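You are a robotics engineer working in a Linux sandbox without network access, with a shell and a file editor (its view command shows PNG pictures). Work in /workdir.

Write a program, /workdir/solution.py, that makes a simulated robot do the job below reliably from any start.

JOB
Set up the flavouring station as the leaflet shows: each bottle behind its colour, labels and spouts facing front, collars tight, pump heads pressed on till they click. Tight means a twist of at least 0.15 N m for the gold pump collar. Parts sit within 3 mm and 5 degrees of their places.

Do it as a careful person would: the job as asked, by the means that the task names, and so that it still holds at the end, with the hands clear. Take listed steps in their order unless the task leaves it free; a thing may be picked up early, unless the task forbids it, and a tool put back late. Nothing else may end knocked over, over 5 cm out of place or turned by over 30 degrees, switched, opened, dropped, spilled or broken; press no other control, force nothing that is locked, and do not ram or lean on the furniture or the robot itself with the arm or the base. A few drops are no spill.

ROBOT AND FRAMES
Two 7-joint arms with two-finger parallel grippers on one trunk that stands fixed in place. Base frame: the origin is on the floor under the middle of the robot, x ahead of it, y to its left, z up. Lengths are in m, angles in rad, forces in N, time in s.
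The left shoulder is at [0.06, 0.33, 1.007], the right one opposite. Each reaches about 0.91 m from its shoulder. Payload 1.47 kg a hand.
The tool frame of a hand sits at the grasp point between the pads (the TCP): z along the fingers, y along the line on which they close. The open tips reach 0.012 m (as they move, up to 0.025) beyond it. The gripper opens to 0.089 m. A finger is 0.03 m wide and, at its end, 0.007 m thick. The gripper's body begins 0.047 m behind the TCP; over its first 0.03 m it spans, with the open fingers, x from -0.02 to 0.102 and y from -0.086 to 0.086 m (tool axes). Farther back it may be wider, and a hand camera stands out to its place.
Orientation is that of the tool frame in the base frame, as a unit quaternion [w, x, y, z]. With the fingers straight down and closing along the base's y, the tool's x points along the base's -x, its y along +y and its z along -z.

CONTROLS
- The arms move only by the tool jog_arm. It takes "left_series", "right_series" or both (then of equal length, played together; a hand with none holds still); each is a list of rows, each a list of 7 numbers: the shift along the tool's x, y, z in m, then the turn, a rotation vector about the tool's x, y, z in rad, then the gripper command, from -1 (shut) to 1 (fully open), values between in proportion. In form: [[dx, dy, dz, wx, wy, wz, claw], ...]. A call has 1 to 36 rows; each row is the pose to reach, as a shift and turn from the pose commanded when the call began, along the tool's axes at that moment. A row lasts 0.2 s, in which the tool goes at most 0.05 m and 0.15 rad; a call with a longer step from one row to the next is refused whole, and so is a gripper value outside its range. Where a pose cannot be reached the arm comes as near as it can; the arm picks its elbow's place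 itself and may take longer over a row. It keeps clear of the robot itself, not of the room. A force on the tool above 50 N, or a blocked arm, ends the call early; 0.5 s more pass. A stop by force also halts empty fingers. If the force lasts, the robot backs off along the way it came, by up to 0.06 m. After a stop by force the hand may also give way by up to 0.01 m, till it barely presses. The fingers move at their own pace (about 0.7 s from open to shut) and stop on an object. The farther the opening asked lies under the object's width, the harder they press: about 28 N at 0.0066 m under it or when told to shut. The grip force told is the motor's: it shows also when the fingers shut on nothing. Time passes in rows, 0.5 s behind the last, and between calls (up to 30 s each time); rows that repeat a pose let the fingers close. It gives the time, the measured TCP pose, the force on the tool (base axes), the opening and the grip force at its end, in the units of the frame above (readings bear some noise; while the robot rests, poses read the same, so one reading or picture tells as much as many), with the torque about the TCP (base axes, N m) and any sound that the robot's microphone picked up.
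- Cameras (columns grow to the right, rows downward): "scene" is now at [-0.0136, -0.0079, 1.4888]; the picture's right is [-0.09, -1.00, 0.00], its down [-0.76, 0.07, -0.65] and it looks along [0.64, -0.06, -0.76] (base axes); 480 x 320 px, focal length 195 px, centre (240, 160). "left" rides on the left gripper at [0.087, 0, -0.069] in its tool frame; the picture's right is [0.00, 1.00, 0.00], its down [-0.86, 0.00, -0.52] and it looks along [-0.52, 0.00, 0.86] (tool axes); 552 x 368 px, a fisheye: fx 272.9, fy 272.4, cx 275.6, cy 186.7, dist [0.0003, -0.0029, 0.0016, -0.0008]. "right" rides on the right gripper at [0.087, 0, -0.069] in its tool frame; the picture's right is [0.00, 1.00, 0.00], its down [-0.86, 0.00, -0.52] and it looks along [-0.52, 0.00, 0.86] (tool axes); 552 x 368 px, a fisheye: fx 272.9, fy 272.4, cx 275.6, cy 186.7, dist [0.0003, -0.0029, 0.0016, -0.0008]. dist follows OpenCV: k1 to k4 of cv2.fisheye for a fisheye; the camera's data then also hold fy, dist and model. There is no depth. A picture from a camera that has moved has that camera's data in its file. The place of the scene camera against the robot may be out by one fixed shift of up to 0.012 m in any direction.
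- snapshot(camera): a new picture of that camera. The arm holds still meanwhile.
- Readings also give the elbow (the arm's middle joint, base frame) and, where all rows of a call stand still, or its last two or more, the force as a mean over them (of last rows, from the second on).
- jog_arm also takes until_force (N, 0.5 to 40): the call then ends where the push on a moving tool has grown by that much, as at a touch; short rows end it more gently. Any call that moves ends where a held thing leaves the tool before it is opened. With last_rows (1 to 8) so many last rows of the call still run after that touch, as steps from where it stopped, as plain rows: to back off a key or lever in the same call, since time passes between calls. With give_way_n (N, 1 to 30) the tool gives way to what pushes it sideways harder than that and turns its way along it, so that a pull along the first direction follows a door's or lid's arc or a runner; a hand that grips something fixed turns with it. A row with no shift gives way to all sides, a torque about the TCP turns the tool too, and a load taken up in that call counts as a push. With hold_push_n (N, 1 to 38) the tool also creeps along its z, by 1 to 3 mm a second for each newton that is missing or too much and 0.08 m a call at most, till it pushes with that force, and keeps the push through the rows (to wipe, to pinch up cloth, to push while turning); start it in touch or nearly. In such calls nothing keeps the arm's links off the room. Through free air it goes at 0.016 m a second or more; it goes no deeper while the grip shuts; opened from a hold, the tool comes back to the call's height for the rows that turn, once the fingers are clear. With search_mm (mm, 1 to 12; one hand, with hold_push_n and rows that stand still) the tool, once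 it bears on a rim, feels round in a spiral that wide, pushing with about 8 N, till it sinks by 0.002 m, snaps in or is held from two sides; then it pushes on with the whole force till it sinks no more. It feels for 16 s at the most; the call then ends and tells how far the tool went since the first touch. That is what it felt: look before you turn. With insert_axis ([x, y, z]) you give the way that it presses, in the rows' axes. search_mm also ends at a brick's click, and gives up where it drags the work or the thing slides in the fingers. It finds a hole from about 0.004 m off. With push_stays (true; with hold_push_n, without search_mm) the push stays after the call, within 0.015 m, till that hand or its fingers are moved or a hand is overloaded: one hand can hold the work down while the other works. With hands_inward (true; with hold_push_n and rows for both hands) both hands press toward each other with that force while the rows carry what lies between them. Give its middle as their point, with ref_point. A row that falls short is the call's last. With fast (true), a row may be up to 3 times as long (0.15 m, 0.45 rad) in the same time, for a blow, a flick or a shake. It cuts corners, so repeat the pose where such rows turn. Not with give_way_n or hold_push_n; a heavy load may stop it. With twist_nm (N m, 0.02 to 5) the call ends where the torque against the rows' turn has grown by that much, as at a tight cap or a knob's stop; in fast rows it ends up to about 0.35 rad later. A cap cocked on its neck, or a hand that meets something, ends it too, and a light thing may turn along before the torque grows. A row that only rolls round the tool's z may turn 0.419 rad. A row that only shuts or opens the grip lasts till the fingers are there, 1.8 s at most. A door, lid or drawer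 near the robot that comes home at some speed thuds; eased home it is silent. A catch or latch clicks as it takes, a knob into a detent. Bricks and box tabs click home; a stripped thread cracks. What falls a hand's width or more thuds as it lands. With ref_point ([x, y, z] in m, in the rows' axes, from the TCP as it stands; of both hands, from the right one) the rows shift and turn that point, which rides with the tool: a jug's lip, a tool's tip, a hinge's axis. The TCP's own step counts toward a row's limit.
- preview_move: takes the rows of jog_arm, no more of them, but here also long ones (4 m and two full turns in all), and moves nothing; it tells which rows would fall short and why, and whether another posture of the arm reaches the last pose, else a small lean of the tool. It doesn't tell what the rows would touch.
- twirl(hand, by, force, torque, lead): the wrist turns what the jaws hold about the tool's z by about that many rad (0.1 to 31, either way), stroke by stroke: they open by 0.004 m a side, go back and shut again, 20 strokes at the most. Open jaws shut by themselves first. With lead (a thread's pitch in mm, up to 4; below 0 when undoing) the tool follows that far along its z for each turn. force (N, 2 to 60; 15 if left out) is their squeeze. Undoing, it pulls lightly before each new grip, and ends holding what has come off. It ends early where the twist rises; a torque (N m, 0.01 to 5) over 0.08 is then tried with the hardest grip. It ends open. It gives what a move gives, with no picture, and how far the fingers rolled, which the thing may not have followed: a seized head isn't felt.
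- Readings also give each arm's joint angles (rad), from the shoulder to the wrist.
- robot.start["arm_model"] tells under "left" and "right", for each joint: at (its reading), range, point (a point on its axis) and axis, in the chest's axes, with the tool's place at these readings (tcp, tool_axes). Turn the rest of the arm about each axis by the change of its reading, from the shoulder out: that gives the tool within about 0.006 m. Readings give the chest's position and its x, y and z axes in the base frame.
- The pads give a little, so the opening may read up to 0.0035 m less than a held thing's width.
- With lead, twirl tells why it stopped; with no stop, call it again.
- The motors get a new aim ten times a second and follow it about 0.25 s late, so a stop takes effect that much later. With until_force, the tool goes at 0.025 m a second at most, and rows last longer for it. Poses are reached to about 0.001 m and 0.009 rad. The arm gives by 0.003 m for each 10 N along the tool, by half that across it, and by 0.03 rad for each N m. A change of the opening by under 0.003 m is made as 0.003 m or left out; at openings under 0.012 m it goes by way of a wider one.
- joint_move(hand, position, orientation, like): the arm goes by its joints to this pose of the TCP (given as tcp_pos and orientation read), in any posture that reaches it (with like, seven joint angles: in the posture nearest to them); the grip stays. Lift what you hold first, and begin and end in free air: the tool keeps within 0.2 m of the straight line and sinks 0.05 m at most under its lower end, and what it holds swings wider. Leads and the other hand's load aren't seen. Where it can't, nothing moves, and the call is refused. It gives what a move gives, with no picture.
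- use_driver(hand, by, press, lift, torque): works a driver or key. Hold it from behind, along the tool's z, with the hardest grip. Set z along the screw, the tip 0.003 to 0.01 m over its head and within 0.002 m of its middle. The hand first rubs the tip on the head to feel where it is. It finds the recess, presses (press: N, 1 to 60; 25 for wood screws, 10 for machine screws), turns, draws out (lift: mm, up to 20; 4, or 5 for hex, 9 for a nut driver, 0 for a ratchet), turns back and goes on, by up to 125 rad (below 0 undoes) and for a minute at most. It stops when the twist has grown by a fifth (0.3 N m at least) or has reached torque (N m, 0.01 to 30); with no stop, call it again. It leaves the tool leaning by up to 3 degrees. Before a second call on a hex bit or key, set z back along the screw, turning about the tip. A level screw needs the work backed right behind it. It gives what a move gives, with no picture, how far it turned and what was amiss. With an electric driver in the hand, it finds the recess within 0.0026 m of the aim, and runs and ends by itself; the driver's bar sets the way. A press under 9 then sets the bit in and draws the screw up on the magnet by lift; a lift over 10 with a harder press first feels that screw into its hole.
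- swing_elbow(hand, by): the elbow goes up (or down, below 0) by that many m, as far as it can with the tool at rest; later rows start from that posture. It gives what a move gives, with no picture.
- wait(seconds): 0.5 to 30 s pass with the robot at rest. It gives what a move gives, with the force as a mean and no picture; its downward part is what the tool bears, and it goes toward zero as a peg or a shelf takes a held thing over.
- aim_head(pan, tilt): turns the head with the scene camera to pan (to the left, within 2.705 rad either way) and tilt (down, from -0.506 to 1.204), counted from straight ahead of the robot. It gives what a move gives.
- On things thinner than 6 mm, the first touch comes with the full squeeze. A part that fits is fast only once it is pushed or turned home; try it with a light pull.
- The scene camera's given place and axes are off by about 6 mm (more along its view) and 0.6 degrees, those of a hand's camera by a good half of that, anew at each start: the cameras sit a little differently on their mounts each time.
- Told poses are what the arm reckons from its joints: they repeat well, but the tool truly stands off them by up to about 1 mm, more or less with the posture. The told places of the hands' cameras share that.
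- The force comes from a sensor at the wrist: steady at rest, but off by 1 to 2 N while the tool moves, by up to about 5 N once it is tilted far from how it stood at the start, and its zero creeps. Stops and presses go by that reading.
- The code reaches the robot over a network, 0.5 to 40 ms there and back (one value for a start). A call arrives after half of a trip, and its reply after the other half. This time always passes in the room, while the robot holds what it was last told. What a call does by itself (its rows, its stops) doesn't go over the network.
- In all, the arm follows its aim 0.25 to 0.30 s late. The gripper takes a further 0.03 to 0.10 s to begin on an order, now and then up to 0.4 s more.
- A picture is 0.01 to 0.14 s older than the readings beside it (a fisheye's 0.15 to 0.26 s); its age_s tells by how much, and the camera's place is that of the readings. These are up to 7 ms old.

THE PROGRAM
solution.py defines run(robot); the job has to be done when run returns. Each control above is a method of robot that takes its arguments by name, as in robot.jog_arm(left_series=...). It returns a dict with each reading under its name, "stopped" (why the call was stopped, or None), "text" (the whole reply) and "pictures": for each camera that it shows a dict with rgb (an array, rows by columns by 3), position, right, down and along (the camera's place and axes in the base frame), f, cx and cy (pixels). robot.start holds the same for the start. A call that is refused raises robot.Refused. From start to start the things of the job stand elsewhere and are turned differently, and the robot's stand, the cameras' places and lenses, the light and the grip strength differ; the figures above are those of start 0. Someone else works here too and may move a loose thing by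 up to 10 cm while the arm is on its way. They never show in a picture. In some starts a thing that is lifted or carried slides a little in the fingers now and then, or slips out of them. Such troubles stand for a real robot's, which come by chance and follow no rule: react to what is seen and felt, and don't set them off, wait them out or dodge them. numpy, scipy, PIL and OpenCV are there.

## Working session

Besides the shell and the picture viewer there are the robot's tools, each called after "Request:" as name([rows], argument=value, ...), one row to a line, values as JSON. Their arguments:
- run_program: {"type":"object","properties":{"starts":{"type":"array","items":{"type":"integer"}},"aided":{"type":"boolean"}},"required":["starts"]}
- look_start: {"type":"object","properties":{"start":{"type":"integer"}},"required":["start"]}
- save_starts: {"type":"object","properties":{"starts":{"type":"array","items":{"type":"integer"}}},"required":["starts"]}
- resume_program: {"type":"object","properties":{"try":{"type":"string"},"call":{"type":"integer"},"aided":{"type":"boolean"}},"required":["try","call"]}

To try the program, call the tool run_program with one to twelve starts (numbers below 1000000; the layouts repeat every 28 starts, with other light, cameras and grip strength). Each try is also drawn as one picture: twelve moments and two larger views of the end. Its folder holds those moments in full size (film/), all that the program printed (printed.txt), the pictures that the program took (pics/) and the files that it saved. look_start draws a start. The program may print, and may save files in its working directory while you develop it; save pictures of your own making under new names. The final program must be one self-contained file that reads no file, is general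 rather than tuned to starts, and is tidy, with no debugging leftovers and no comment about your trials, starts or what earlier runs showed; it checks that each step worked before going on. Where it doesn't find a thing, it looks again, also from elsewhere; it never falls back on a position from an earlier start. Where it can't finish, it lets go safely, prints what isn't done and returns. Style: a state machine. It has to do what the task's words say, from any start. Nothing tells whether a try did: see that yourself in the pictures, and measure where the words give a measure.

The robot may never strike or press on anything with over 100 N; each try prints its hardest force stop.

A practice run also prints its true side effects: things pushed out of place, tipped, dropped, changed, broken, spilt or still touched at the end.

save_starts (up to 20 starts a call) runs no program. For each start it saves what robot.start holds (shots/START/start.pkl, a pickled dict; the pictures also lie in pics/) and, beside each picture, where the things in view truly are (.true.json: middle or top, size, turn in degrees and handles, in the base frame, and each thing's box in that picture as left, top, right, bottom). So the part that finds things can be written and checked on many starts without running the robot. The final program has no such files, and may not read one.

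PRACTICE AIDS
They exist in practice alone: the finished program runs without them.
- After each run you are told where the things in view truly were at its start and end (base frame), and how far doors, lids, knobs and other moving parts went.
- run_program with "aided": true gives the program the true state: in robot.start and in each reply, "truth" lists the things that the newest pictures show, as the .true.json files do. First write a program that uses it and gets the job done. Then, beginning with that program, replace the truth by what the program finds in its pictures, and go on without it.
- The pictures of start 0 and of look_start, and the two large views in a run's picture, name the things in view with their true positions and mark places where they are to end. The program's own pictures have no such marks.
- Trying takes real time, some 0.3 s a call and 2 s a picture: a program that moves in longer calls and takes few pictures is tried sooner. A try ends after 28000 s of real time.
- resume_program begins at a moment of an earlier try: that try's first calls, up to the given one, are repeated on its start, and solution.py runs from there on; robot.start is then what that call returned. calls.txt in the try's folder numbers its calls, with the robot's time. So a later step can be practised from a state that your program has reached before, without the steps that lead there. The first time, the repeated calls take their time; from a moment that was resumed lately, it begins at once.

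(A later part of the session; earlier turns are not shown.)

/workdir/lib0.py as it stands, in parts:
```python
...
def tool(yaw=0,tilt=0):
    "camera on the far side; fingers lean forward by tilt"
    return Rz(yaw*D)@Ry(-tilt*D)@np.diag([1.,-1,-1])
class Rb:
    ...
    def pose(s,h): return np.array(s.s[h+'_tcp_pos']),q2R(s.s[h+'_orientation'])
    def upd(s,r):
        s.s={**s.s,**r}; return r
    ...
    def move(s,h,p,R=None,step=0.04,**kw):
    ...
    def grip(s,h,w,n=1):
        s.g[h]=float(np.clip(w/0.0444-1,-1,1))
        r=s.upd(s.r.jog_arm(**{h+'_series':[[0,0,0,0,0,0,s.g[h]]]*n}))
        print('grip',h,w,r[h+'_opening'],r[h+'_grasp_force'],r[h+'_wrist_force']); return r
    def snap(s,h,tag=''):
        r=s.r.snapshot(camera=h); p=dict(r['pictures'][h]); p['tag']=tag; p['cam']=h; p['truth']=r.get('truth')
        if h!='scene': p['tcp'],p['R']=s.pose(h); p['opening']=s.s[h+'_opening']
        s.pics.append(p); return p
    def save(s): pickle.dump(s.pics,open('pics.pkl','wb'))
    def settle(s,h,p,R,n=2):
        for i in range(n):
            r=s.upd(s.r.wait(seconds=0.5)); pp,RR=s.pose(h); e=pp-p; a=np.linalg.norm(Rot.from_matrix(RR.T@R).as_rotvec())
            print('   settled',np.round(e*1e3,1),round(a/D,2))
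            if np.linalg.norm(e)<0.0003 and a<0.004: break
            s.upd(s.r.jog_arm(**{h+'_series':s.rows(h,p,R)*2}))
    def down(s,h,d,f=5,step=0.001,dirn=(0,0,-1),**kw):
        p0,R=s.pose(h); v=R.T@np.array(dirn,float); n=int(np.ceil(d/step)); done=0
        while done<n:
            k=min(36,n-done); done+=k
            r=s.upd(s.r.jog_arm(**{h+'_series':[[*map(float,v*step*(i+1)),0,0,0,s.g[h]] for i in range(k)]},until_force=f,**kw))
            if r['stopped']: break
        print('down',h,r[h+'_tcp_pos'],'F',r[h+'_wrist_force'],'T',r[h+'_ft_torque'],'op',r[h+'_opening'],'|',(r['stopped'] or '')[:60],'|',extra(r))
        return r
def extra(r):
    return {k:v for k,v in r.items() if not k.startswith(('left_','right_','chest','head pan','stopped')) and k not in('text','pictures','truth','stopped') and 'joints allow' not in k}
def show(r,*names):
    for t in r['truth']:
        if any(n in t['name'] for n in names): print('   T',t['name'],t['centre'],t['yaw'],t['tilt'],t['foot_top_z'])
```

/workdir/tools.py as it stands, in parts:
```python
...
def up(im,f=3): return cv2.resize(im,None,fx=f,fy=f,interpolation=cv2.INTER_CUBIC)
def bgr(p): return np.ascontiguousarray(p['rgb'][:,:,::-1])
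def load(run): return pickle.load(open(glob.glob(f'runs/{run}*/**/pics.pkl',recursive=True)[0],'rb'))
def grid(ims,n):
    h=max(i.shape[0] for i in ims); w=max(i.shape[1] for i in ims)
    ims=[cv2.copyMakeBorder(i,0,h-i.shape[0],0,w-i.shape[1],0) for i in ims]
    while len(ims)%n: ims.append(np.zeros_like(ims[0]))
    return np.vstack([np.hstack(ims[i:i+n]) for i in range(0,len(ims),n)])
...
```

```bash
cd /workdir; ls runs; cat runs/007*/printed.txt | cut -c1-200 | grep -v -e '^move' -e settled -e 'T gold pump collar .0.545' -e 'pump head'| head -90
```

```text
002_start1
004_start0
005_start0
006_start0
007_start0
grip right 0.04 0.0396 0.0 [-0.4, 0.3, 0.0]
grip right 0 0.0161 27.9 [-0.1, 0.2, -0.2]
[-0.5, 0.2, -0.3] [-0.01, -0.08, -0.04]
   T dip tube pump [0.624, -0.295, 0.899] -89.0 0 [0.824, 0.974]
   T dip tube pump [0.625, -0.365, 0.829] -90.0 0 [0.754, 0.904]
   T dip tube pump [0.625, -0.435, 0.829] -90.0 0 [0.754, 0.904]
   T dip tube pump [0.625, -0.505, 0.829] -90.0 0 [0.754, 0.904]
   T dip tube pump [0.677, 0.005, 0.974] -90.0 0 [0.899, 1.049]
   T dip tube pump [0.625, -0.365, 0.829] -90.0 0 [0.754, 0.904]
   T dip tube pump [0.625, -0.435, 0.829] -90.0 0 [0.754, 0.904]
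   T dip tube pump [0.625, -0.505, 0.829] -90.0 0 [0.754, 0.904]
down right [0.678, 0.0044, 0.9202] F [0.1, 0.1, 0.1] T [-0.03, -0.06, -0.04] op 0.0161 | stopped in row 36 (right hand): the force on the tool change | {'clock': 234.2}
   T dip tube pump [0.678, 0.004, 0.849] -89.0 0 [0.774, 0.924]
   T dip tube pump [0.625, -0.365, 0.829] -90.0 0 [0.754, 0.904]
   T dip tube pump [0.625, -0.435, 0.829] -90.0 0 [0.754, 0.904]
   T dip tube pump [0.625, -0.505, 0.829] -90.0 0 [0.754, 0.904]
grip right 0.04 0.0405 0.1 [-0.4, 0.2, -0.3]
grip right 0 0.0161 27.9 [-0.4, 0.1, -0.3]
[-0.3, 0.3, -0.4] [-0.02, -0.05, -0.04]
   T dip tube pump [0.678, 0.004, 0.849] -90.0 0 [0.774, 0.924]
   T dip tube pump [0.624, -0.365, 0.899] -90.0 1 [0.824, 0.974]
   T dip tube pump [0.625, -0.435, 0.829] -90.0 0 [0.754, 0.904]
   T dip tube pump [0.625, -0.505, 0.829] -90.0 0 [0.754, 0.904]
   T dip tube pump [0.678, 0.004, 0.849] -90.0 0 [0.774, 0.924]
   T dip tube pump [0.678, -0.062, 0.974] -90.0 0 [0.899, 1.049]
   T dip tube pump [0.625, -0.435, 0.829] -90.0 0 [0.754, 0.904]
   T dip tube pump [0.625, -0.505, 0.829] -90.0 0 [0.754, 0.904]
down right [0.678, -0.061, 0.9203] F [-0.1, 0.4, 0.0] T [-0.05, -0.06, -0.05] op 0.0161 | stopped in row 36 (right hand): the force on the tool change | {'clock': 262.8}
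   T dip tube pump [0.678, 0.004, 0.849] -90.0 0 [0.774, 0.924]
   T dip tube pump [0.677, -0.061, 0.849] -90.0 0 [0.774, 0.924]
   T dip tube pump [0.625, -0.435, 0.829] -90.0 0 [0.754, 0.904]
   T dip tube pump [0.625, -0.505, 0.829] -90.0 0 [0.754, 0.904]
grip right 0.04 0.0405 0.1 [-0.3, 0.5, -0.4]
grip right 0 0.0161 27.7 [-0.4, 0.3, -0.5]
[-0.4, 0.4, -0.6] [-0.03, -0.08, -0.05]
   T dip tube pump [0.678, 0.004, 0.849] -90.0 0 [0.774, 0.924]
   T dip tube pump [0.677, -0.061, 0.849] -90.0 0 [0.774, 0.924]
   T dip tube pump [0.624, -0.434, 0.899] -90.0 0 [0.824, 0.975]
   T dip tube pump [0.625, -0.505, 0.829] -90.0 0 [0.754, 0.904]
down right [0.678, -0.1277, 0.92] F [-0.4, 0.3, 0.1] T [-0.01, -0.06, -0.03] op 0.0161 | stopped in row 36 (right hand): the force on the tool change | {'clock': 291.5}
grip right 0.04 0.0405 0.0 [-0.3, 0.4, -0.1]
grip right 0 0.0161 28.2 [-0.1, 0.2, -0.4]
[-0.1, 0.5, -0.4] [-0.05, -0.04, -0.06]
   T dip tube pump [0.678, 0.004, 0.849] -90.0 0 [0.774, 0.924]
   T dip tube pump [0.677, -0.061, 0.849] -90.0 0 [0.774, 0.924]
   T dip tube pump [0.678, -0.128, 0.849] -90.0 0 [0.774, 0.924]
   T dip tube pump [0.625, -0.505, 0.899] -90.0 1 [0.824, 0.974]
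down right [0.678, -0.1945, 0.92] F [-0.3, 0.0, 0.5] T [0.02, -0.04, -0.01] op 0.0161 | stopped in row 35 (right hand): the force on the tool change | {'clock': 318.9}
grip right 0.04 0.0405 0.1 [-0.3, 0.3, -0.2]
   T square caramel bottle [0.678, 0.004, 0.824] -90.0 0 [0.762, 0.886]
   T square mint bottle [0.678, -0.062, 0.824] -90.0 0 [0.762, 0.886]
   T square cherry bottle [0.678, -0.128, 0.824] -89.0 0 [0.762, 0.886]
   T square blueberry bottle [0.678, -0.194, 0.824] -89.0 0 [0.762, 0.886]
   T dip tube pump [0.678, 0.004, 0.849] -90.0 0 [0.774, 0.924]
   T dip tube pump [0.677, -0.061, 0.849] -90.0 0 [0.774, 0.924]
   T dip tube pump [0.678, -0.128, 0.849] -90.0 0 [0.774, 0.924]
   T dip tube pump [0.678, -0.195, 0.849] -90.0 0 [0.774, 0.924]
grip left 0.056 0.0564 0.0 [0.1, -0.3, 0.4]
grip left 0 0.0347 28.1 [0.2, 0.0, 0.5]
   T gold pump collar [0.543, 0.323, 0.944] -90.0 1 [0.933, 0.955]
down left [0.6781, 0.0039, 0.9122] F [0.6, 0.0, 1.3] T [-0.03, 0.06, -0.04] op 0.0347 | stopped in row 28 (left hand): the force on the tool changed | {'clock': 347.8}
clock: 347.8
left_tcp_pos: [0.6781, 0.0039, 0.9122]
left_orientation: [0.038, 0.945, -0.123, 0.299]
left_wrist_force: [0.6, 0.0, 1.3]
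left_ft_torque: [-0.03, 0.06, -0.04]
left_opening: 0.0347
left_grasp_force: 28.7
left_joint angles: [0.873, 0.545, -0.412, 1.773, 0.099, 0.272, 0.23]
left_elbow: [0.1999, 0.1959, 1.2329]
right_tcp_pos: [0.5003, -0.3497, 0.9997]
right_orientation: [-0.002, 0.954, 0.0, 0.301]
right_wrist_force: [-0.1, 0.3, -0.4]
right_ft_torque: [-0.03, -0.05, -0.05]
right_opening: 0.0405
right_grasp_force: 0.3
right_joint angles: [-2.262, 0.747, 2.244, 2.578, -1.005, 0.628, 0.661]
right_elbow: [-0.02, -0.4913, 1.2441]
left joints allow a turn about the tool's z of: [4.014, -3.491]
chest position: [-0.0, 0.0, 1.0071]
chest axes: [[1.0, 0.0, 0.0], [0.0, 1.0, 0.0], [0.0, 0.0, 1.0]]
head pan, tilt: [-0.089, 0.869]
stopped in row 28 (left hand): the force on the tool changed by as much as was asked; the commanded pose now lies on the row's line, as far along as the tool got
   T dip tube pump [0.677, 0.004, 0.849] -89.0 0 [0.774, 0.924]
   T dip tube pump [0.677, -0.061, 0.849] -90.0 0 [0.774, 0.924]
   T dip tube pump [0.678, -0.128, 0.849] -90.0 0 [0.774, 0.924]
   T dip tube pump [0.678, -0.195, 0.849] -90.0 0 [0.774, 0.924]
   T gold pump collar [0.677, 0.004, 0.891] -90.0 0 [0.881, 0.902]
```

```bash
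cd /workdir; tail -3 runs/007*/calls.txt; python3 -c "
from tools import *
P=load('007')
print([p['tag'] for p in P])
cv2.imwrite('v/b.png',grid([up(bgr(P[i])[20:340,100:450],1.8) for i in (0,1,5,7,8,9)],3))
"
```

```text
264 341.6 s snapshot
265 347.8 s jog_arm
266 347.8 s snapshot
['pump_pre', 'pump_over', 'pump_in', 'pump_over', 'pump_in', 'pump_done', 'collar_pre', 'collar_held', 'collar_over', 'collar_on']
```

View /workdir/v/b.png

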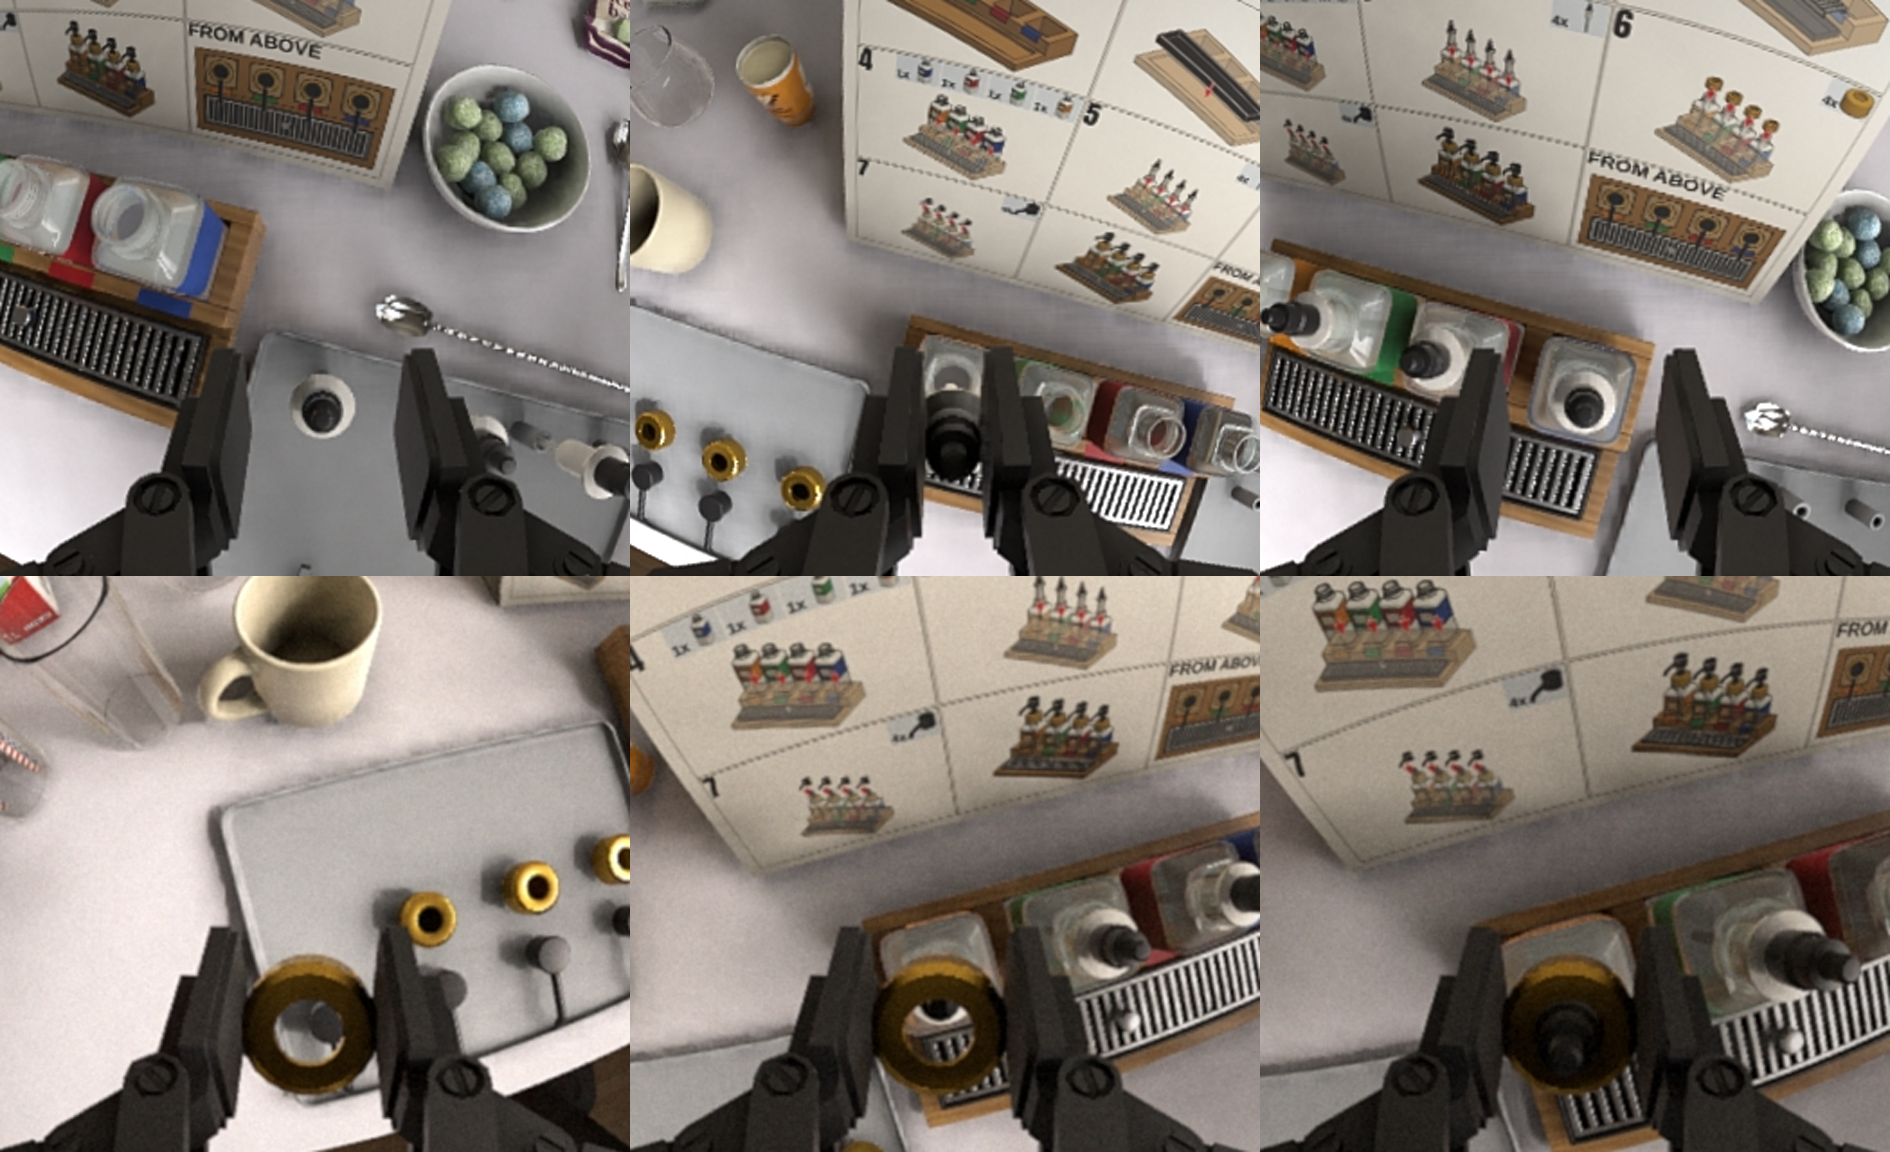

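```bash
cd /workdir; cat > exp1.py <<'E'
def run(robot):
    b=Rb(robot); A=np.array
    h='left'; b.g[h]=-1
    c=A([0.678,0.004]); yaw=-15
    def turn(a,dz=0,**kw):
        p,R=b.pose(h); n=int(np.ceil(abs(a)/7.5)); v=R.T@A([0,0,1.])
        rows=[[*map(float,v*dz*k/n),*map(float,v*a*D*k/n),b.g[h]] for k in range(1,n+1)]
        if 'hold_push_n' in kw: kw['insert_axis']=list(map(float,-v))
        r=b.upd(robot.jog_arm(left_series=rows,**kw))
        print('turn',a,r[h+'_tcp_pos'],'F',r[h+'_wrist_force'],'T',r[h+'_ft_torque'],'op',r[h+'_opening'],'|',r['stopped'],'|',extra(r))
        t=[t for t in r['truth'] if 'collar' in t['name']][0]; print('    ',t['centre'],t['yaw'],t['tilt'],t['foot_top_z'],[(t['centre'],t['yaw']) for t in r['truth'] if 'caramel' in t['name'] or 'stand' in t['name']])
        return r
    b.snap(h)
    r=turn(-50,hold_push_n=3,twist_nm=0.25); print(r['text'])
    for k in range(14):
        z=b.pose(h)[0][2]
        b.grip(h,0.046); b.move(h,[*c,z],tool(15,35)); b.move(h,[*c,z],tool(15,35)); b.grip(h,0)
        r=turn(-80,hold_push_n=3,twist_nm=0.25)
        if r['stopped']: break
    b.snap(h)
    b.save()
E
cat lib0.py exp1.py > solution.py
```

```text
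(no output)
```

Request:
resume_program(try="007_start0", call=266, aided=true)

```text
start 0: the program ran to its end; ended at 470 s after 68 calls; force stops 0; side effects: ss collar is still touched; picture: runs/008_start0/film.png
truly, at the start (base frame, m): oak syrup stand middle [0.64, -0.095, 0.773], turned -90.0 degrees; square caramel bottle middle [0.617, 0.324, 0.816], turned -90.0 degrees; square mint bottle middle [0.617, 0.248, 0.816], turned -90.0 degrees; square cherry bottle middle [0.617, 0.172, 0.816], turned -90.0 degrees; square blueberry bottle middle [0.617, 0.096, 0.816], turned -90.0 degrees; dip tube pump middle [0.625, -0.295, 0.829], turned -90.0 degrees; dip tube pump middle [0.625, -0.365, 0.829], turned -90.0 degrees; dip tube pump middle [0.625, -0.435, 0.829], turned -90.0 degrees; dip tube pump middle [0.625, -0.505, 0.829], turned -90.0 degrees; black drip pan middle [0.555, -0.4, 0.762], turned -90.0 degrees; steel drip grate middle [0.477, -0.4, 0.773], turned -90.0 degrees; gold pump collar middle [0.545, 0.324, 0.764], turned -90.0 degrees; gold pump collar middle [0.545, 0.248, 0.764], turned -90.0 degrees; gold pump collar middle [0.545, 0.172, 0.764], turned -90.0 degrees; gold pump collar middle [0.545, 0.096, 0.764], turned -90.0 degrees; black pump head middle [0.478, 0.324, 0.765], turned -90.0 degrees
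truly, at the end (base frame, m): oak syrup stand middle [0.64, -0.095, 0.773], turned -90.0 degrees; square caramel bottle middle [0.678, 0.004, 0.824], turned -90.0 degrees; square mint bottle middle [0.678, -0.062, 0.824], turned -90.0 degrees; square cherry bottle middle [0.678, -0.128, 0.824], turned -89.0 degrees; square blueberry bottle middle [0.678, -0.194, 0.824], turned -89.0 degrees; dip tube pump middle [0.678, 0.004, 0.849], turned -90.0 degrees; dip tube pump middle [0.677, -0.061, 0.849], turned -90.0 degrees; dip tube pump middle [0.678, -0.128, 0.849], turned -90.0 degrees; dip tube pump middle [0.678, -0.195, 0.849], turned -90.0 degrees; black drip pan middle [0.609, -0.095, 0.77], turned -90.0 degrees; steel drip grate middle [0.61, -0.095, 0.778], turned -90.0 degrees; gold pump collar middle [0.678, 0.004, 0.882], turned -99.0 degrees; gold pump collar middle [0.545, 0.25, 0.764], turned -90.0 degrees; gold pump collar middle [0.545, 0.174, 0.764], turned -90.0 degrees; gold pump collar middle [0.545, 0.098, 0.764], turned -90.0 degrees; black pump head middle [0.478, 0.326, 0.765], turned -90.0 degrees
.885] -141.0 0 [0.874, 0.895] [([0.64, -0.095, 0.773], -90.0), ([0.678, 0.004, 0.824], -91.0)]
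grip left 0.046 0.046 0.0 [0.0, -0.5, 0.5]
move left -> [0.6776 0.0039 0.9004] err [-0.4 -0.1  0. ] 0.3deg F [0.2, -0.3, 0.6] T [-0.02, 0.06, 0.02] op 0.046 stop None snd None
move left -> [0.6776 0.0039 0.9004] err [-0.4 -0.1  0. ] 0.3deg F [0.1, -0.2, 0.7] T [-0.04, 0.05, 0.0] op 0.046 stop None snd None
grip left 0 0.0357 28.0 [-0.2, -0.2, 1.0]
turn -80 [0.6777, 0.0042, 0.8993] F [-0.3, 0.3, 3.4] T [0.09, 0.18, 0.01] op 0.0357 | None | {'clock': 441.6}
     [0.678, 0.004, 0.884] 139.0 0 [0.874, 0.895] [([0.64, -0.095, 0.773], -90.0), ([0.678, 0.004, 0.824], -91.0)]
grip left 0.046 0.0455 0.1 [0.4, -0.2, 0.7]
move left -> [0.6787 0.0049 0.8998] err [0.7 0.9 0.5] 0.3deg F [0.5, 0.4, 0.6] T [-0.08, 0.09, -0.02] op 0.0455 stop None snd None
move left -> [0.6771 0.0032 0.8985] err [-0.9 -0.8 -0.8] 0.2deg F [0.2, -0.1, 0.5] T [-0.04, 0.04, -0.01] op 0.0455 stop None snd None
grip left 0 0.0357 27.9 [-0.1, 0.3, 0.9]
turn -80 [0.6775, 0.0043, 0.8978] F [-0.5, 2.3, 3.5] T [0.23, 0.15, 0.01] op 0.0357 | None | {'clock': 450.2}
     [0.678, 0.003, 0.884] 59.0 0 [0.873, 0.894] [([0.64, -0.095, 0.773], -90.0), ([0.678, 0.004, 0.824], -91.0)]
grip left 0.046 0.046 0.1 [0.3, -0.6, 0.4]
move left -> [0.6781 0.0043 0.8969] err [ 0.1  0.3 -0.9] 0.3deg F [0.2, -0.3, 0.5] T [-0.03, 0.05, 0.0] op 0.046 stop None snd None
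move left -> [0.6776 0.0041 0.8977] err [-0.4  0.1 -0.1] 0.2deg F [0.3, -0.4, 0.5] T [-0.01, 0.06, 0.03] op 0.046 stop None snd None
grip left 0 0.0347 27.8 [-0.1, -0.3, 0.9]
turn -80 [0.6779, 0.0037, 0.8973] F [-0.3, 0.8, 3.6] T [0.05, 0.1, -0.05] op 0.0347 | None | {'clock': 460.1}
     [0.678, 0.003, 0.883] -22.0 0 [0.872, 0.893] [([0.64, -0.095, 0.773], -90.0), ([0.678, 0.004, 0.824], -91.0)]
grip left 0.046 0.046 0.0 [0.3, -0.3, 0.7]
move left -> [0.678  0.0047 0.8967] err [ 0.   0.7 -0.6] 0.3deg F [0.1, -0.2, 0.9] T [-0.04, 0.07, 0.01] op 0.046 stop None snd None
move left -> [0.6782 0.0039 0.8978] err [ 0.2 -0.1  0.5] 0.3deg F [0.1, -0.3, 0.8] T [-0.03, 0.06, 0.01] op 0.046 stop None snd None
grip left 0 0.0357 27.9 [-0.5, 0.1, 0.8]
turn -80 [0.6781, 0.0038, 0.8972] F [0.8, 0.2, 0.7] T [0.04, 0.0, -0.01] op 0.0357 | stopped in row 11 (left hand): the torque grew by the amount asked; the commanded pose is now the measured one | {'clock': 470.2}
     [0.678, 0.004, 0.882] -99.0 0 [0.872, 0.893] [([0.64, -0.095, 0.773], -90.0), ([0.678, 0.004, 0.824], -90.0)]
```

```bash
cd /workdir; cat runs/008*/printed.txt | cut -c1-330 | grep -v -e '^move' -e settled -e '^grip' -e '^left_' -e '^right_' -e '^chest'| head -90
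```

```text
turn -50 [0.678, 0.0042, 0.9113] F [0.2, -0.2, 3.4] T [0.01, 0.05, -0.04] op 0.0347 | None | {'clock': 350.3}
     [0.678, 0.005, 0.891] -141.0 0 [0.88, 0.902] [([0.64, -0.095, 0.773], -90.0), ([0.678, 0.004, 0.824], -90.0)]
clock: 350.3
left joints allow a turn about the tool's z of: [2.793, -4.363]
head pan, tilt: [-0.089, 0.869]
turn -80 [0.6776, 0.0042, 0.9108] F [0.9, -0.7, 2.9] T [-0.01, 0.0, -0.02] op 0.0357 | None | {'clock': 359.4}
     [0.677, 0.004, 0.89] 140.0 0 [0.88, 0.901] [([0.64, -0.095, 0.773], -90.0), ([0.678, 0.004, 0.824], -90.0)]
turn -80 [0.678, 0.0044, 0.9095] F [-0.6, 0.4, 3.5] T [0.22, 0.11, -0.01] op 0.0357 | None | {'clock': 368.8}
     [0.678, 0.004, 0.889] 60.0 0 [0.879, 0.9] [([0.64, -0.095, 0.773], -90.0), ([0.678, 0.004, 0.824], -91.0)]
turn -80 [0.6781, 0.0038, 0.908] F [0.5, 0.4, 3.6] T [0.09, 0.15, -0.01] op 0.0347 | None | {'clock': 377.6}
     [0.678, 0.004, 0.889] -20.0 0 [0.878, 0.899] [([0.64, -0.095, 0.773], -90.0), ([0.678, 0.004, 0.824], -91.0)]
turn -80 [0.6776, 0.0041, 0.9064] F [1.2, 0.8, 2.2] T [0.07, 0.01, -0.03] op 0.0357 | None | {'clock': 385.9}
     [0.678, 0.003, 0.888] -101.0 0 [0.878, 0.899] [([0.64, -0.095, 0.773], -90.0), ([0.678, 0.003, 0.824], -90.0)]
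turn -80 [0.6781, 0.0046, 0.9055] F [-0.4, 0.0, 3.0] T [0.13, 0.08, -0.02] op 0.0357 | None | {'clock': 395.0}
     [0.678, 0.004, 0.887] 179.0 0 [0.877, 0.898] [([0.64, -0.095, 0.773], -90.0), ([0.678, 0.004, 0.824], -91.0)]
turn -80 [0.6778, 0.0045, 0.9042] F [-0.2, 0.8, 3.4] T [0.01, 0.14, -0.01] op 0.0347 | None | {'clock': 403.9}
     [0.678, 0.004, 0.887] 99.0 0 [0.876, 0.897] [([0.64, -0.095, 0.773], -90.0), ([0.678, 0.004, 0.824], -91.0)]
turn -80 [0.6782, 0.0038, 0.9024] F [-0.4, -1.2, 3.2] T [0.03, 0.07, 0.01] op 0.0357 | None | {'clock': 412.3}
     [0.678, 0.004, 0.886] 19.0 0 [0.876, 0.897] [([0.64, -0.095, 0.773], -90.0), ([0.678, 0.004, 0.824], -91.0)]
turn -80 [0.6774, 0.0043, 0.9013] F [0.1, 1.8, 3.9] T [0.26, 0.17, 0.01] op 0.0357 | None | {'clock': 422.8}
     [0.678, 0.003, 0.885] -61.0 0 [0.875, 0.896] [([0.64, -0.095, 0.773], -90.0), ([0.678, 0.004, 0.824], -91.0)]
turn -80 [0.6782, 0.0035, 0.9004] F [-0.1, -0.5, 3.5] T [0.1, 0.19, -0.01] op 0.0347 | None | {'clock': 432.6}
     [0.678, 0.004, 0.885] -141.0 0 [0.874, 0.895] [([0.64, -0.095, 0.773], -90.0), ([0.678, 0.004, 0.824], -91.0)]
turn -80 [0.6777, 0.0042, 0.8993] F [-0.3, 0.3, 3.4] T [0.09, 0.18, 0.01] op 0.0357 | None | {'clock': 441.6}
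     [0.678, 0.004, 0.884] 139.0 0 [0.874, 0.895] [([0.64, -0.095, 0.773], -90.0), ([0.678, 0.004, 0.824], -91.0)]
turn -80 [0.6775, 0.0043, 0.8978] F [-0.5, 2.3, 3.5] T [0.23, 0.15, 0.01] op 0.0357 | None | {'clock': 450.2}
     [0.678, 0.003, 0.884] 59.0 0 [0.873, 0.894] [([0.64, -0.095, 0.773], -90.0), ([0.678, 0.004, 0.824], -91.0)]
turn -80 [0.6779, 0.0037, 0.8973] F [-0.3, 0.8, 3.6] T [0.05, 0.1, -0.05] op 0.0347 | None | {'clock': 460.1}
     [0.678, 0.003, 0.883] -22.0 0 [0.872, 0.893] [([0.64, -0.095, 0.773], -90.0), ([0.678, 0.004, 0.824], -91.0)]
turn -80 [0.6781, 0.0038, 0.8972] F [0.8, 0.2, 0.7] T [0.04, 0.0, -0.01] op 0.0357 | stopped in row 11 (left hand): the torque grew by the amount asked; the commanded pose is now the measured one | {'clock': 470.2}
     [0.678, 0.004, 0.882] -99.0 0 [0.872, 0.893] [([0.64, -0.095, 0.773], -90.0), ([0.678, 0.004, 0.824], -90.0)]
```

```bash
cd /workdir; tail -2 runs/008*/calls.txt; cat > exp1.py <<'E'
def run(robot):
    b=Rb(robot); A=np.array
    h='left'; b.g[h]=-1
    c=A([0.678,0.004])
    def turn(a,dz=0,still=0,**kw):
        p,R=b.pose(h); n=int(np.ceil(abs(a)/7.5)); v=R.T@A([0,0,1.])
        rows=[[*map(float,v*dz*k/n),*map(float,v*a*D*k/n),b.g[h]] for k in range(1,n+1)]
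        rows+=[rows[-1]]*still
        r=b.upd(robot.jog_arm(left_series=rows,**kw)); R=b.pose(h)[1]
        t=[t for t in r['truth'] if 'collar' in t['name']][0]
        print('turn',a,round(np.arctan2(R[1,0],R[0,0])/D,1),'F',r[h+'_wrist_force'],'T',r[h+'_ft_torque'],'|',r['stopped'],'|',extra(r),t['centre'],t['yaw'],[(t['centre'],t['yaw']) for t in r['truth'] if 'caramel' in t['name'] or 'stand' in t['name']])
        return r
    z=b.pose(h)[0][2]
    b.grip(h,0.046); b.move(h,[*c,z],tool(-5,35)); b.move(h,[*c,z],tool(-5,35)); b.grip(h,0)
    for k in range(14):
        r=turn(-1.0,still=3)
        if r[h+'_ft_torque'][2]>0.4 or r[h+'_ft_torque'][2]<-0.4: break
    b.grip(h,0.05); b.move(h,[*c,z+0.06],tool(-15,35)); b.snap(h,'collar_done')
    R=tool(0,35); b.grip(h,0.04)
    p=A([0.4995,0.25,0.757+0.028]); q=A([0.678,0.004,0.93+0.031])
    b.move(h,p+[0,0,0.18],R);b.move(h,p+[0,0,0.06],R); b.settle(h,p+[0,0,0.06],R,1); b.snap(h,'head_pre')
    b.move(h,p,R); b.settle(h,p,R,1); b.grip(h,0)
    b.move(h,p+[0,0,0.18],R); show(b.snap(h,'head_held'),'head')
    b.move(h,q,R); b.settle(h,q,R); b.snap(h,'head_over')
    r=b.down(h,0.04,4,0.001); show(b.snap(h,'head_on'),'head','dip')
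    for k in range(30):
        p,R=b.pose(h); v=R.T@A([0,0,-0.001]); r=b.upd(robot.jog_arm(left_series=[[*map(float,v),0,0,0,-1]]*3))
        print(k,r[h+'_tcp_pos'],'F',r[h+'_wrist_force'],'T',r[h+'_ft_torque'],r[h+'_opening'],r['stopped'],extra(r))
        if r[h+'_wrist_force'][2]>38 or r['stopped']: break
    b.snap(h,'pushed')
    b.save()
E
cat lib0.py exp1.py > solution.py
```

```text
333 470.2 s jog_arm
334 470.3 s snapshot
```

Request:
resume_program(try="008_start0", call=334, aided=true)

```text
start 0: the program ran to its end; ended at 542 s after 61 calls; force stops 0; side effects: ss head is still touched; picture: runs/009_start0/film.png
truly, at the start (base frame, m): oak syrup stand middle [0.64, -0.095, 0.773], turned -90.0 degrees; square caramel bottle middle [0.617, 0.324, 0.816], turned -90.0 degrees; square mint bottle middle [0.617, 0.248, 0.816], turned -90.0 degrees; square cherry bottle middle [0.617, 0.172, 0.816], turned -90.0 degrees; square blueberry bottle middle [0.617, 0.096, 0.816], turned -90.0 degrees; dip tube pump middle [0.625, -0.295, 0.829], turned -90.0 degrees; dip tube pump middle [0.625, -0.365, 0.829], turned -90.0 degrees; dip tube pump middle [0.625, -0.435, 0.829], turned -90.0 degrees; dip tube pump middle [0.625, -0.505, 0.829], turned -90.0 degrees; black drip pan middle [0.555, -0.4, 0.762], turned -90.0 degrees; steel drip grate middle [0.477, -0.4, 0.773], turned -90.0 degrees; gold pump collar middle [0.545, 0.324, 0.764], turned -90.0 degrees; gold pump collar middle [0.545, 0.248, 0.764], turned -90.0 degrees; gold pump collar middle [0.545, 0.172, 0.764], turned -90.0 degrees; gold pump collar middle [0.545, 0.096, 0.764], turned -90.0 degrees; black pump head middle [0.478, 0.324, 0.765], turned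 -90.0 degrees
truly, at the end (base frame, m): oak syrup stand middle [0.64, -0.095, 0.773], turned -90.0 degrees; square caramel bottle middle [0.678, 0.003, 0.824], turned -90.0 degrees; square mint bottle middle [0.678, -0.062, 0.824], turned -90.0 degrees; square cherry bottle middle [0.678, -0.128, 0.824], turned -89.0 degrees; square blueberry bottle middle [0.678, -0.194, 0.824], turned -89.0 degrees; dip tube pump middle [0.678, 0.003, 0.849], turned -90.0 degrees; dip tube pump middle [0.677, -0.061, 0.849], turned -90.0 degrees; dip tube pump middle [0.678, -0.128, 0.849], turned -90.0 degrees; dip tube pump middle [0.678, -0.195, 0.849], turned -90.0 degrees; black drip pan middle [0.609, -0.095, 0.77], turned -90.0 degrees; steel drip grate middle [0.61, -0.095, 0.778], turned -90.0 degrees; gold pump collar middle [0.678, 0.003, 0.882], turned -100.0 degrees; gold pump collar middle [0.545, 0.25, 0.764], turned -90.0 degrees; gold pump collar middle [0.545, 0.174, 0.764], turned -90.0 degrees; gold pump collar middle [0.545, 0.098, 0.764], turned -90.0 degrees; black pump head middle [0.478, 0.326, 0.765], turned -90.0 degrees
, -0.3, 5.4] T [0.01, 0.02, 0.03] 0.0239 None {'clock': 512.1}
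5 [0.6784, 0.0047, 0.9511] F [1.4, 0.0, 6.3] T [-0.01, 0.0, 0.02] 0.0239 None {'clock': 513.3}
6 [0.6785, 0.0048, 0.95] F [1.5, -0.1, 6.9] T [0.02, 0.03, 0.03] 0.0239 None {'clock': 514.5}
7 [0.6786, 0.0048, 0.9499] F [1.0, 0.3, 7.5] T [0.01, 0.02, 0.02] 0.0239 None {'clock': 515.6}
8 [0.6786, 0.0048, 0.9496] F [0.6, 0.5, 8.7] T [0.03, 0.08, 0.02] 0.0239 None {'clock': 516.8}
9 [0.6786, 0.0046, 0.9494] F [0.0, 1.0, 9.4] T [0.02, 0.07, 0.02] 0.0239 None {'clock': 518.0}
10 [0.6786, 0.0043, 0.9491] F [-0.1, 1.1, 9.9] T [0.04, 0.06, 0.02] 0.0239 None {'clock': 519.4}
11 [0.6787, 0.0042, 0.9491] F [-0.4, 1.3, 10.9] T [0.04, 0.08, 0.01] 0.0239 None {'clock': 520.6}
12 [0.6788, 0.004, 0.9487] F [-0.6, 1.4, 11.8] T [0.05, 0.09, 0.01] 0.0239 None {'clock': 521.7}
13 [0.6785, 0.0038, 0.9485] F [0.4, 1.7, 12.7] T [0.02, 0.08, 0.0] 0.0239 None {'clock': 522.9}
14 [0.6789, 0.0032, 0.9486] F [-0.7, 1.7, 13.7] T [0.05, 0.11, 0.01] 0.0239 None {'clock': 524.1}
15 [0.6788, 0.0038, 0.9484] F [0.0, 1.6, 13.5] T [0.05, 0.09, 0.02] 0.0239 None {'clock': 525.3}
16 [0.6787, 0.0035, 0.9483] F [0.0, 1.8, 14.4] T [0.06, 0.06, 0.02] 0.0239 None {'clock': 526.5}
17 [0.6787, 0.0037, 0.948] F [-0.3, 1.4, 15.4] T [0.06, 0.08, 0.02] 0.0239 None {'clock': 527.7}
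18 [0.6787, 0.0035, 0.9443] F [0.7, 1.3, 12.9] T [0.11, 0.09, 0.03] 0.0239 None {'clock': 528.8, 'heard': 'snap'}
19 [0.6787, 0.0036, 0.9443] F [0.8, 0.9, 13.6] T [0.07, 0.11, 0.01] 0.0239 None {'clock': 530.0}
20 [0.6787, 0.0035, 0.9442] F [0.4, 1.8, 14.9] T [0.12, 0.16, 0.03] 0.0239 None {'clock': 531.2}
21 [0.6787, 0.0036, 0.9442] F [0.0, 1.4, 15.5] T [0.11, 0.13, 0.03] 0.0239 None {'clock': 532.4}
22 [0.6788, 0.0035, 0.9442] F [-0.1, 1.4, 16.7] T [0.13, 0.18, 0.04] 0.0239 None {'clock': 533.6}
23 [0.6788, 0.0035, 0.9442] F [-0.7, 1.8, 18.0] T [0.12, 0.2, 0.02] 0.0239 None {'clock': 534.8}
24 [0.6789, 0.0035, 0.9442] F [-1.0, 2.1, 18.9] T [0.13, 0.21, 0.02] 0.0239 None {'clock': 535.9}
25 [0.679, 0.0034, 0.9442] F [-1.5, 2.3, 19.9] T [0.16, 0.22, 0.03] 0.0239 None {'clock': 537.1}
26 [0.6791, 0.0034, 0.9442] F [-1.6, 2.7, 20.9] T [0.14, 0.25, 0.01] 0.0239 None {'clock': 538.3}
27 [0.6792, 0.0033, 0.9442] F [-2.3, 2.9, 22.3] T [0.17, 0.26, 0.01] 0.0239 None {'clock': 539.5}
28 [0.6791, 0.0034, 0.9442] F [-1.5, 2.7, 22.8] T [0.17, 0.22, 0.02] 0.0239 None {'clock': 540.7}
29 [0.6791, 0.0034, 0.9442] F [-1.3, 2.9, 23.5] T [0.16, 0.22, 0.0] 0.0239 None {'clock': 541.9}
```

```bash
cd /workdir; cat runs/009*/printed.txt | cut -c1-330 | grep -v -e '^move' -e settled -e '^left_' -e '^right_' -e '^chest'| head -90
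```

```text
grip left 0.046 0.0455 0.1 [0.2, -0.3, 0.6]
grip left 0 0.0357 27.7 [0.0, -0.1, 0.7]
turn -1.0 -5.8 F [0.2, 0.0, 0.4] T [0.0, 0.02, 0.04] | None | {'clock': 477.4} [0.678, 0.004, 0.882] -100.0 [([0.64, -0.095, 0.773], -90.0), ([0.678, 0.004, 0.824], -91.0)]
turn -1.0 -6.3 F [0.1, 1.5, 0.6] T [-0.01, 0.09, 0.26] | None | {'clock': 478.8} [0.678, 0.004, 0.882] -101.0 [([0.64, -0.095, 0.773], -90.0), ([0.678, 0.004, 0.824], -91.0)]
turn -1.0 -7.2 F [-0.1, -0.2, 0.5] T [-0.05, 0.07, 0.41] | None | {'clock': 480.2} [0.678, 0.004, 0.882] -101.0 [([0.64, -0.095, 0.773], -90.0), ([0.678, 0.004, 0.824], -91.0)]
grip left 0.05 0.0499 0.0 [0.2, -0.2, 0.6]
grip left 0.04 0.04 0.1 [0.2, -0.2, 0.6]
grip left 0 0.0239 28.1 [0.3, -0.2, 0.9]
   T black pump head [0.478, 0.326, 0.765] -90.0 0 [0.754, 0.776]
down left [0.6784, 0.0045, 0.952] F [0.5, -0.6, 1.6] T [0.03, 0.02, 0.04] op 0.0239 | stopped in row 14 (left hand): the force on the tool changed | {'clock': 506.1}
   T dip tube pump [0.678, 0.004, 0.849] -90.0 0 [0.774, 0.924]
   T dip tube pump [0.677, -0.061, 0.849] -90.0 0 [0.774, 0.924]
   T dip tube pump [0.678, -0.128, 0.849] -90.0 0 [0.774, 0.924]
   T dip tube pump [0.678, -0.195, 0.849] -90.0 0 [0.774, 0.924]
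   T black pump head [0.478, 0.326, 0.765] -90.0 0 [0.754, 0.776]
0 [0.6776, 0.0047, 0.9517] F [0.8, -0.6, 3.0] T [0.01, 0.03, 0.04] 0.0239 None {'clock': 507.4}
1 [0.6779, 0.0047, 0.9516] F [0.9, -0.3, 3.9] T [-0.01, 0.04, 0.02] 0.0239 None {'clock': 508.5}
2 [0.6785, 0.0047, 0.9516] F [1.1, -0.2, 5.0] T [-0.01, 0.05, 0.01] 0.0239 None {'clock': 509.7}
3 [0.6782, 0.0047, 0.9513] F [1.1, -0.1, 5.5] T [-0.01, 0.03, 0.01] 0.0239 None {'clock': 510.9}
4 [0.6782, 0.0047, 0.9513] F [1.3, -0.3, 5.4] T [0.01, 0.02, 0.03] 0.0239 None {'clock': 512.1}
5 [0.6784, 0.0047, 0.9511] F [1.4, 0.0, 6.3] T [-0.01, 0.0, 0.02] 0.0239 None {'clock': 513.3}
6 [0.6785, 0.0048, 0.95] F [1.5, -0.1, 6.9] T [0.02, 0.03, 0.03] 0.0239 None {'clock': 514.5}
7 [0.6786, 0.0048, 0.9499] F [1.0, 0.3, 7.5] T [0.01, 0.02, 0.02] 0.0239 None {'clock': 515.6}
8 [0.6786, 0.0048, 0.9496] F [0.6, 0.5, 8.7] T [0.03, 0.08, 0.02] 0.0239 None {'clock': 516.8}
9 [0.6786, 0.0046, 0.9494] F [0.0, 1.0, 9.4] T [0.02, 0.07, 0.02] 0.0239 None {'clock': 518.0}
10 [0.6786, 0.0043, 0.9491] F [-0.1, 1.1, 9.9] T [0.04, 0.06, 0.02] 0.0239 None {'clock': 519.4}
11 [0.6787, 0.0042, 0.9491] F [-0.4, 1.3, 10.9] T [0.04, 0.08, 0.01] 0.0239 None {'clock': 520.6}
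12 [0.6788, 0.004, 0.9487] F [-0.6, 1.4, 11.8] T [0.05, 0.09, 0.01] 0.0239 None {'clock': 521.7}
13 [0.6785, 0.0038, 0.9485] F [0.4, 1.7, 12.7] T [0.02, 0.08, 0.0] 0.0239 None {'clock': 522.9}
14 [0.6789, 0.0032, 0.9486] F [-0.7, 1.7, 13.7] T [0.05, 0.11, 0.01] 0.0239 None {'clock': 524.1}
15 [0.6788, 0.0038, 0.9484] F [0.0, 1.6, 13.5] T [0.05, 0.09, 0.02] 0.0239 None {'clock': 525.3}
16 [0.6787, 0.0035, 0.9483] F [0.0, 1.8, 14.4] T [0.06, 0.06, 0.02] 0.0239 None {'clock': 526.5}
17 [0.6787, 0.0037, 0.948] F [-0.3, 1.4, 15.4] T [0.06, 0.08, 0.02] 0.0239 None {'clock': 527.7}
18 [0.6787, 0.0035, 0.9443] F [0.7, 1.3, 12.9] T [0.11, 0.09, 0.03] 0.0239 None {'clock': 528.8, 'heard': 'snap'}
19 [0.6787, 0.0036, 0.9443] F [0.8, 0.9, 13.6] T [0.07, 0.11, 0.01] 0.0239 None {'clock': 530.0}
20 [0.6787, 0.0035, 0.9442] F [0.4, 1.8, 14.9] T [0.12, 0.16, 0.03] 0.0239 None {'clock': 531.2}
21 [0.6787, 0.0036, 0.9442] F [0.0, 1.4, 15.5] T [0.11, 0.13, 0.03] 0.0239 None {'clock': 532.4}
22 [0.6788, 0.0035, 0.9442] F [-0.1, 1.4, 16.7] T [0.13, 0.18, 0.04] 0.0239 None {'clock': 533.6}
23 [0.6788, 0.0035, 0.9442] F [-0.7, 1.8, 18.0] T [0.12, 0.2, 0.02] 0.0239 None {'clock': 534.8}
24 [0.6789, 0.0035, 0.9442] F [-1.0, 2.1, 18.9] T [0.13, 0.21, 0.02] 0.0239 None {'clock': 535.9}
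25 [0.679, 0.0034, 0.9442] F [-1.5, 2.3, 19.9] T [0.16, 0.22, 0.03] 0.0239 None {'clock': 537.1}
26 [0.6791, 0.0034, 0.9442] F [-1.6, 2.7, 20.9] T [0.14, 0.25, 0.01] 0.0239 None {'clock': 538.3}
27 [0.6792, 0.0033, 0.9442] F [-2.3, 2.9, 22.3] T [0.17, 0.26, 0.01] 0.0239 None {'clock': 539.5}
28 [0.6791, 0.0034, 0.9442] F [-1.5, 2.7, 22.8] T [0.17, 0.22, 0.02] 0.0239 None {'clock': 540.7}
29 [0.6791, 0.0034, 0.9442] F [-1.3, 2.9, 23.5] T [0.16, 0.22, 0.0] 0.0239 None {'clock': 541.9}
```

```bash
cd /workdir
cat > lib1.py <<'E'
import numpy as np, cv2, pickle
from scipy.spatial.transform import Rotation as Rot
def q2R(q): return Rot.from_quat([q[1],q[2],q[3],q[0]]).as_matrix()
def R2q(R):
    x,y,z,w=Rot.from_matrix(R).as_quat(); return [float(w),float(x),float(y),float(z)]
def Rz(a): return Rot.from_rotvec([0,0,a]).as_matrix()
def Ry(a): return Rot.from_rotvec([0,a,0]).as_matrix()
D=np.pi/180; A=np.array
def tool(yaw=0,tilt=0): return Rz(yaw*D)@Ry(-tilt*D)@np.diag([1.,-1,-1])
class Rb:
    def __init__(s,robot):
        s.r=robot; s.s=dict(robot.start); s.g={h:1 for h in('left','right')}; s.pics=[]; s.c={h:s.pose(h) for h in s.g}
    def pose(s,h): return np.array(s.s[h+'_tcp_pos']),q2R(s.s[h+'_orientation'])
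    def upd(s,r): s.s={**s.s,**r}; return r
    def move(s,**T):
        n=1;dw={}
        for h,(p,R) in T.items():
            p0,R0=s.c[h]; d=R0.T@(A(p)-p0); w=Rot.from_matrix(R0.T@R).as_rotvec(); dw[h]=np.r_[d,w]
            n=int(max(n,np.ceil(np.linalg.norm(d)/0.045),np.ceil(np.linalg.norm(w)/0.14)))
        r=s.upd(s.r.jog_arm(**{h+'_series':[[*map(float,dw[h]*min(k,n)/n),s.g[h]] for k in range(1,n+3)] for h in T}))
        for h,(p,R) in T.items():
            s.c[h]=(A(p),R); pp,RR=s.pose(h)
            print(h,np.round(p,3),'err',np.round((pp-p)*1e3,1),np.round(Rot.from_matrix(RR@R.T).as_rotvec()/D,2),r[h+'_joint angles'],r['stopped'],{k:v for k,v in r.items() if 'short' in k or 'heard' in k})
            if np.linalg.norm(pp-p)>0.004: print(r['text'][-400:]); s.c[h]=(pp,RR)
    def jmove(s,h,p,R,like):
        r=s.upd(s.r.joint_move(hand=h,position=list(map(float,p)),orientation=R2q(R),like=like)); s.c[h]=(A(p),R)
    def snap(s,h,tag=''):
        r=s.r.snapshot(camera=h); p=dict(r['pictures'][h]); p['tag']=tag; p['cam']=h; p['truth']=r.get('truth')
        if h!='scene': p['tcp'],p['R']=s.pose(h); p['opening']=s.s[h+'_opening']
        s.pics.append(p); return p
    def save(s): pickle.dump(s.pics,open('pics.pkl','wb'))
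def aim(target,yaw,tilt,dist):
    R=tool(yaw,tilt); cam=A(target)-dist*(R@A([-0.5165,0,0.8563])); return cam-R@A([0.0866,0,-0.0697]),R
E
cat > exp1.py <<'E'
def run(robot):
    b=Rb(robot)
    T={t['name']:A(t['centre']) for t in robot.start['truth']}; S=T['oak syrup stand']
    b.jmove('left',[0.42,0.36,1.10],tool(0,25),[0,-0.3,0,2.0,0,1.3,0])
    b.jmove('right',[0.42,-0.36,1.10],tool(0,25),[0,-0.3,0,2.0,0,1.3,0])
    b.snap('scene','park')
    b.move(left=aim(S+[-0.07,0.31,0],-5,45,0.33),right=aim(S+[-0.07,-0.31,0],5,45,0.33))
    b.snap('left','survey'); b.snap('right','survey')
    for h,sg,o in(('left',-1,'right'),('right',1,'left')):
        b.move(**{o:([0.40,sg*0.48,1.08],tool(0,25))})
        for yaw,tilt,dist in((25,45,0.30),(55,50,0.24),(25,35,0.21),(-10,60,0.22)):
            b.move(**{h:aim(S+[0,0,0.02],sg*yaw,tilt,dist)}); b.snap(h,'stand')
        b.move(**{h:(S+[-0.12,-sg*0.1,0.25],tool(0,35))})
        if h=='left':
            b.move(left=aim(T['square cherry bottle'],-10,55,0.21)); b.snap(h,'bottle')
            b.move(left=aim(S+[-0.125,0.31,0],0,35,0.18)); b.snap(h,'small')
        else:
            P=T['black drip pan']
            b.move(right=aim(P+[0.07,0.035,0.11],10,40,0.19)); b.snap(h,'pump')
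            b.move(right=aim(T['steel drip grate'],0,35,0.19)); b.snap(h,'grate')
            b.move(right=aim(P+[-0.03,0,0],85,25,0.24)); b.snap(h,'pan')
    b.save()
E
cat lib1.py exp1.py > solution.py
```

```text
(no output)
```

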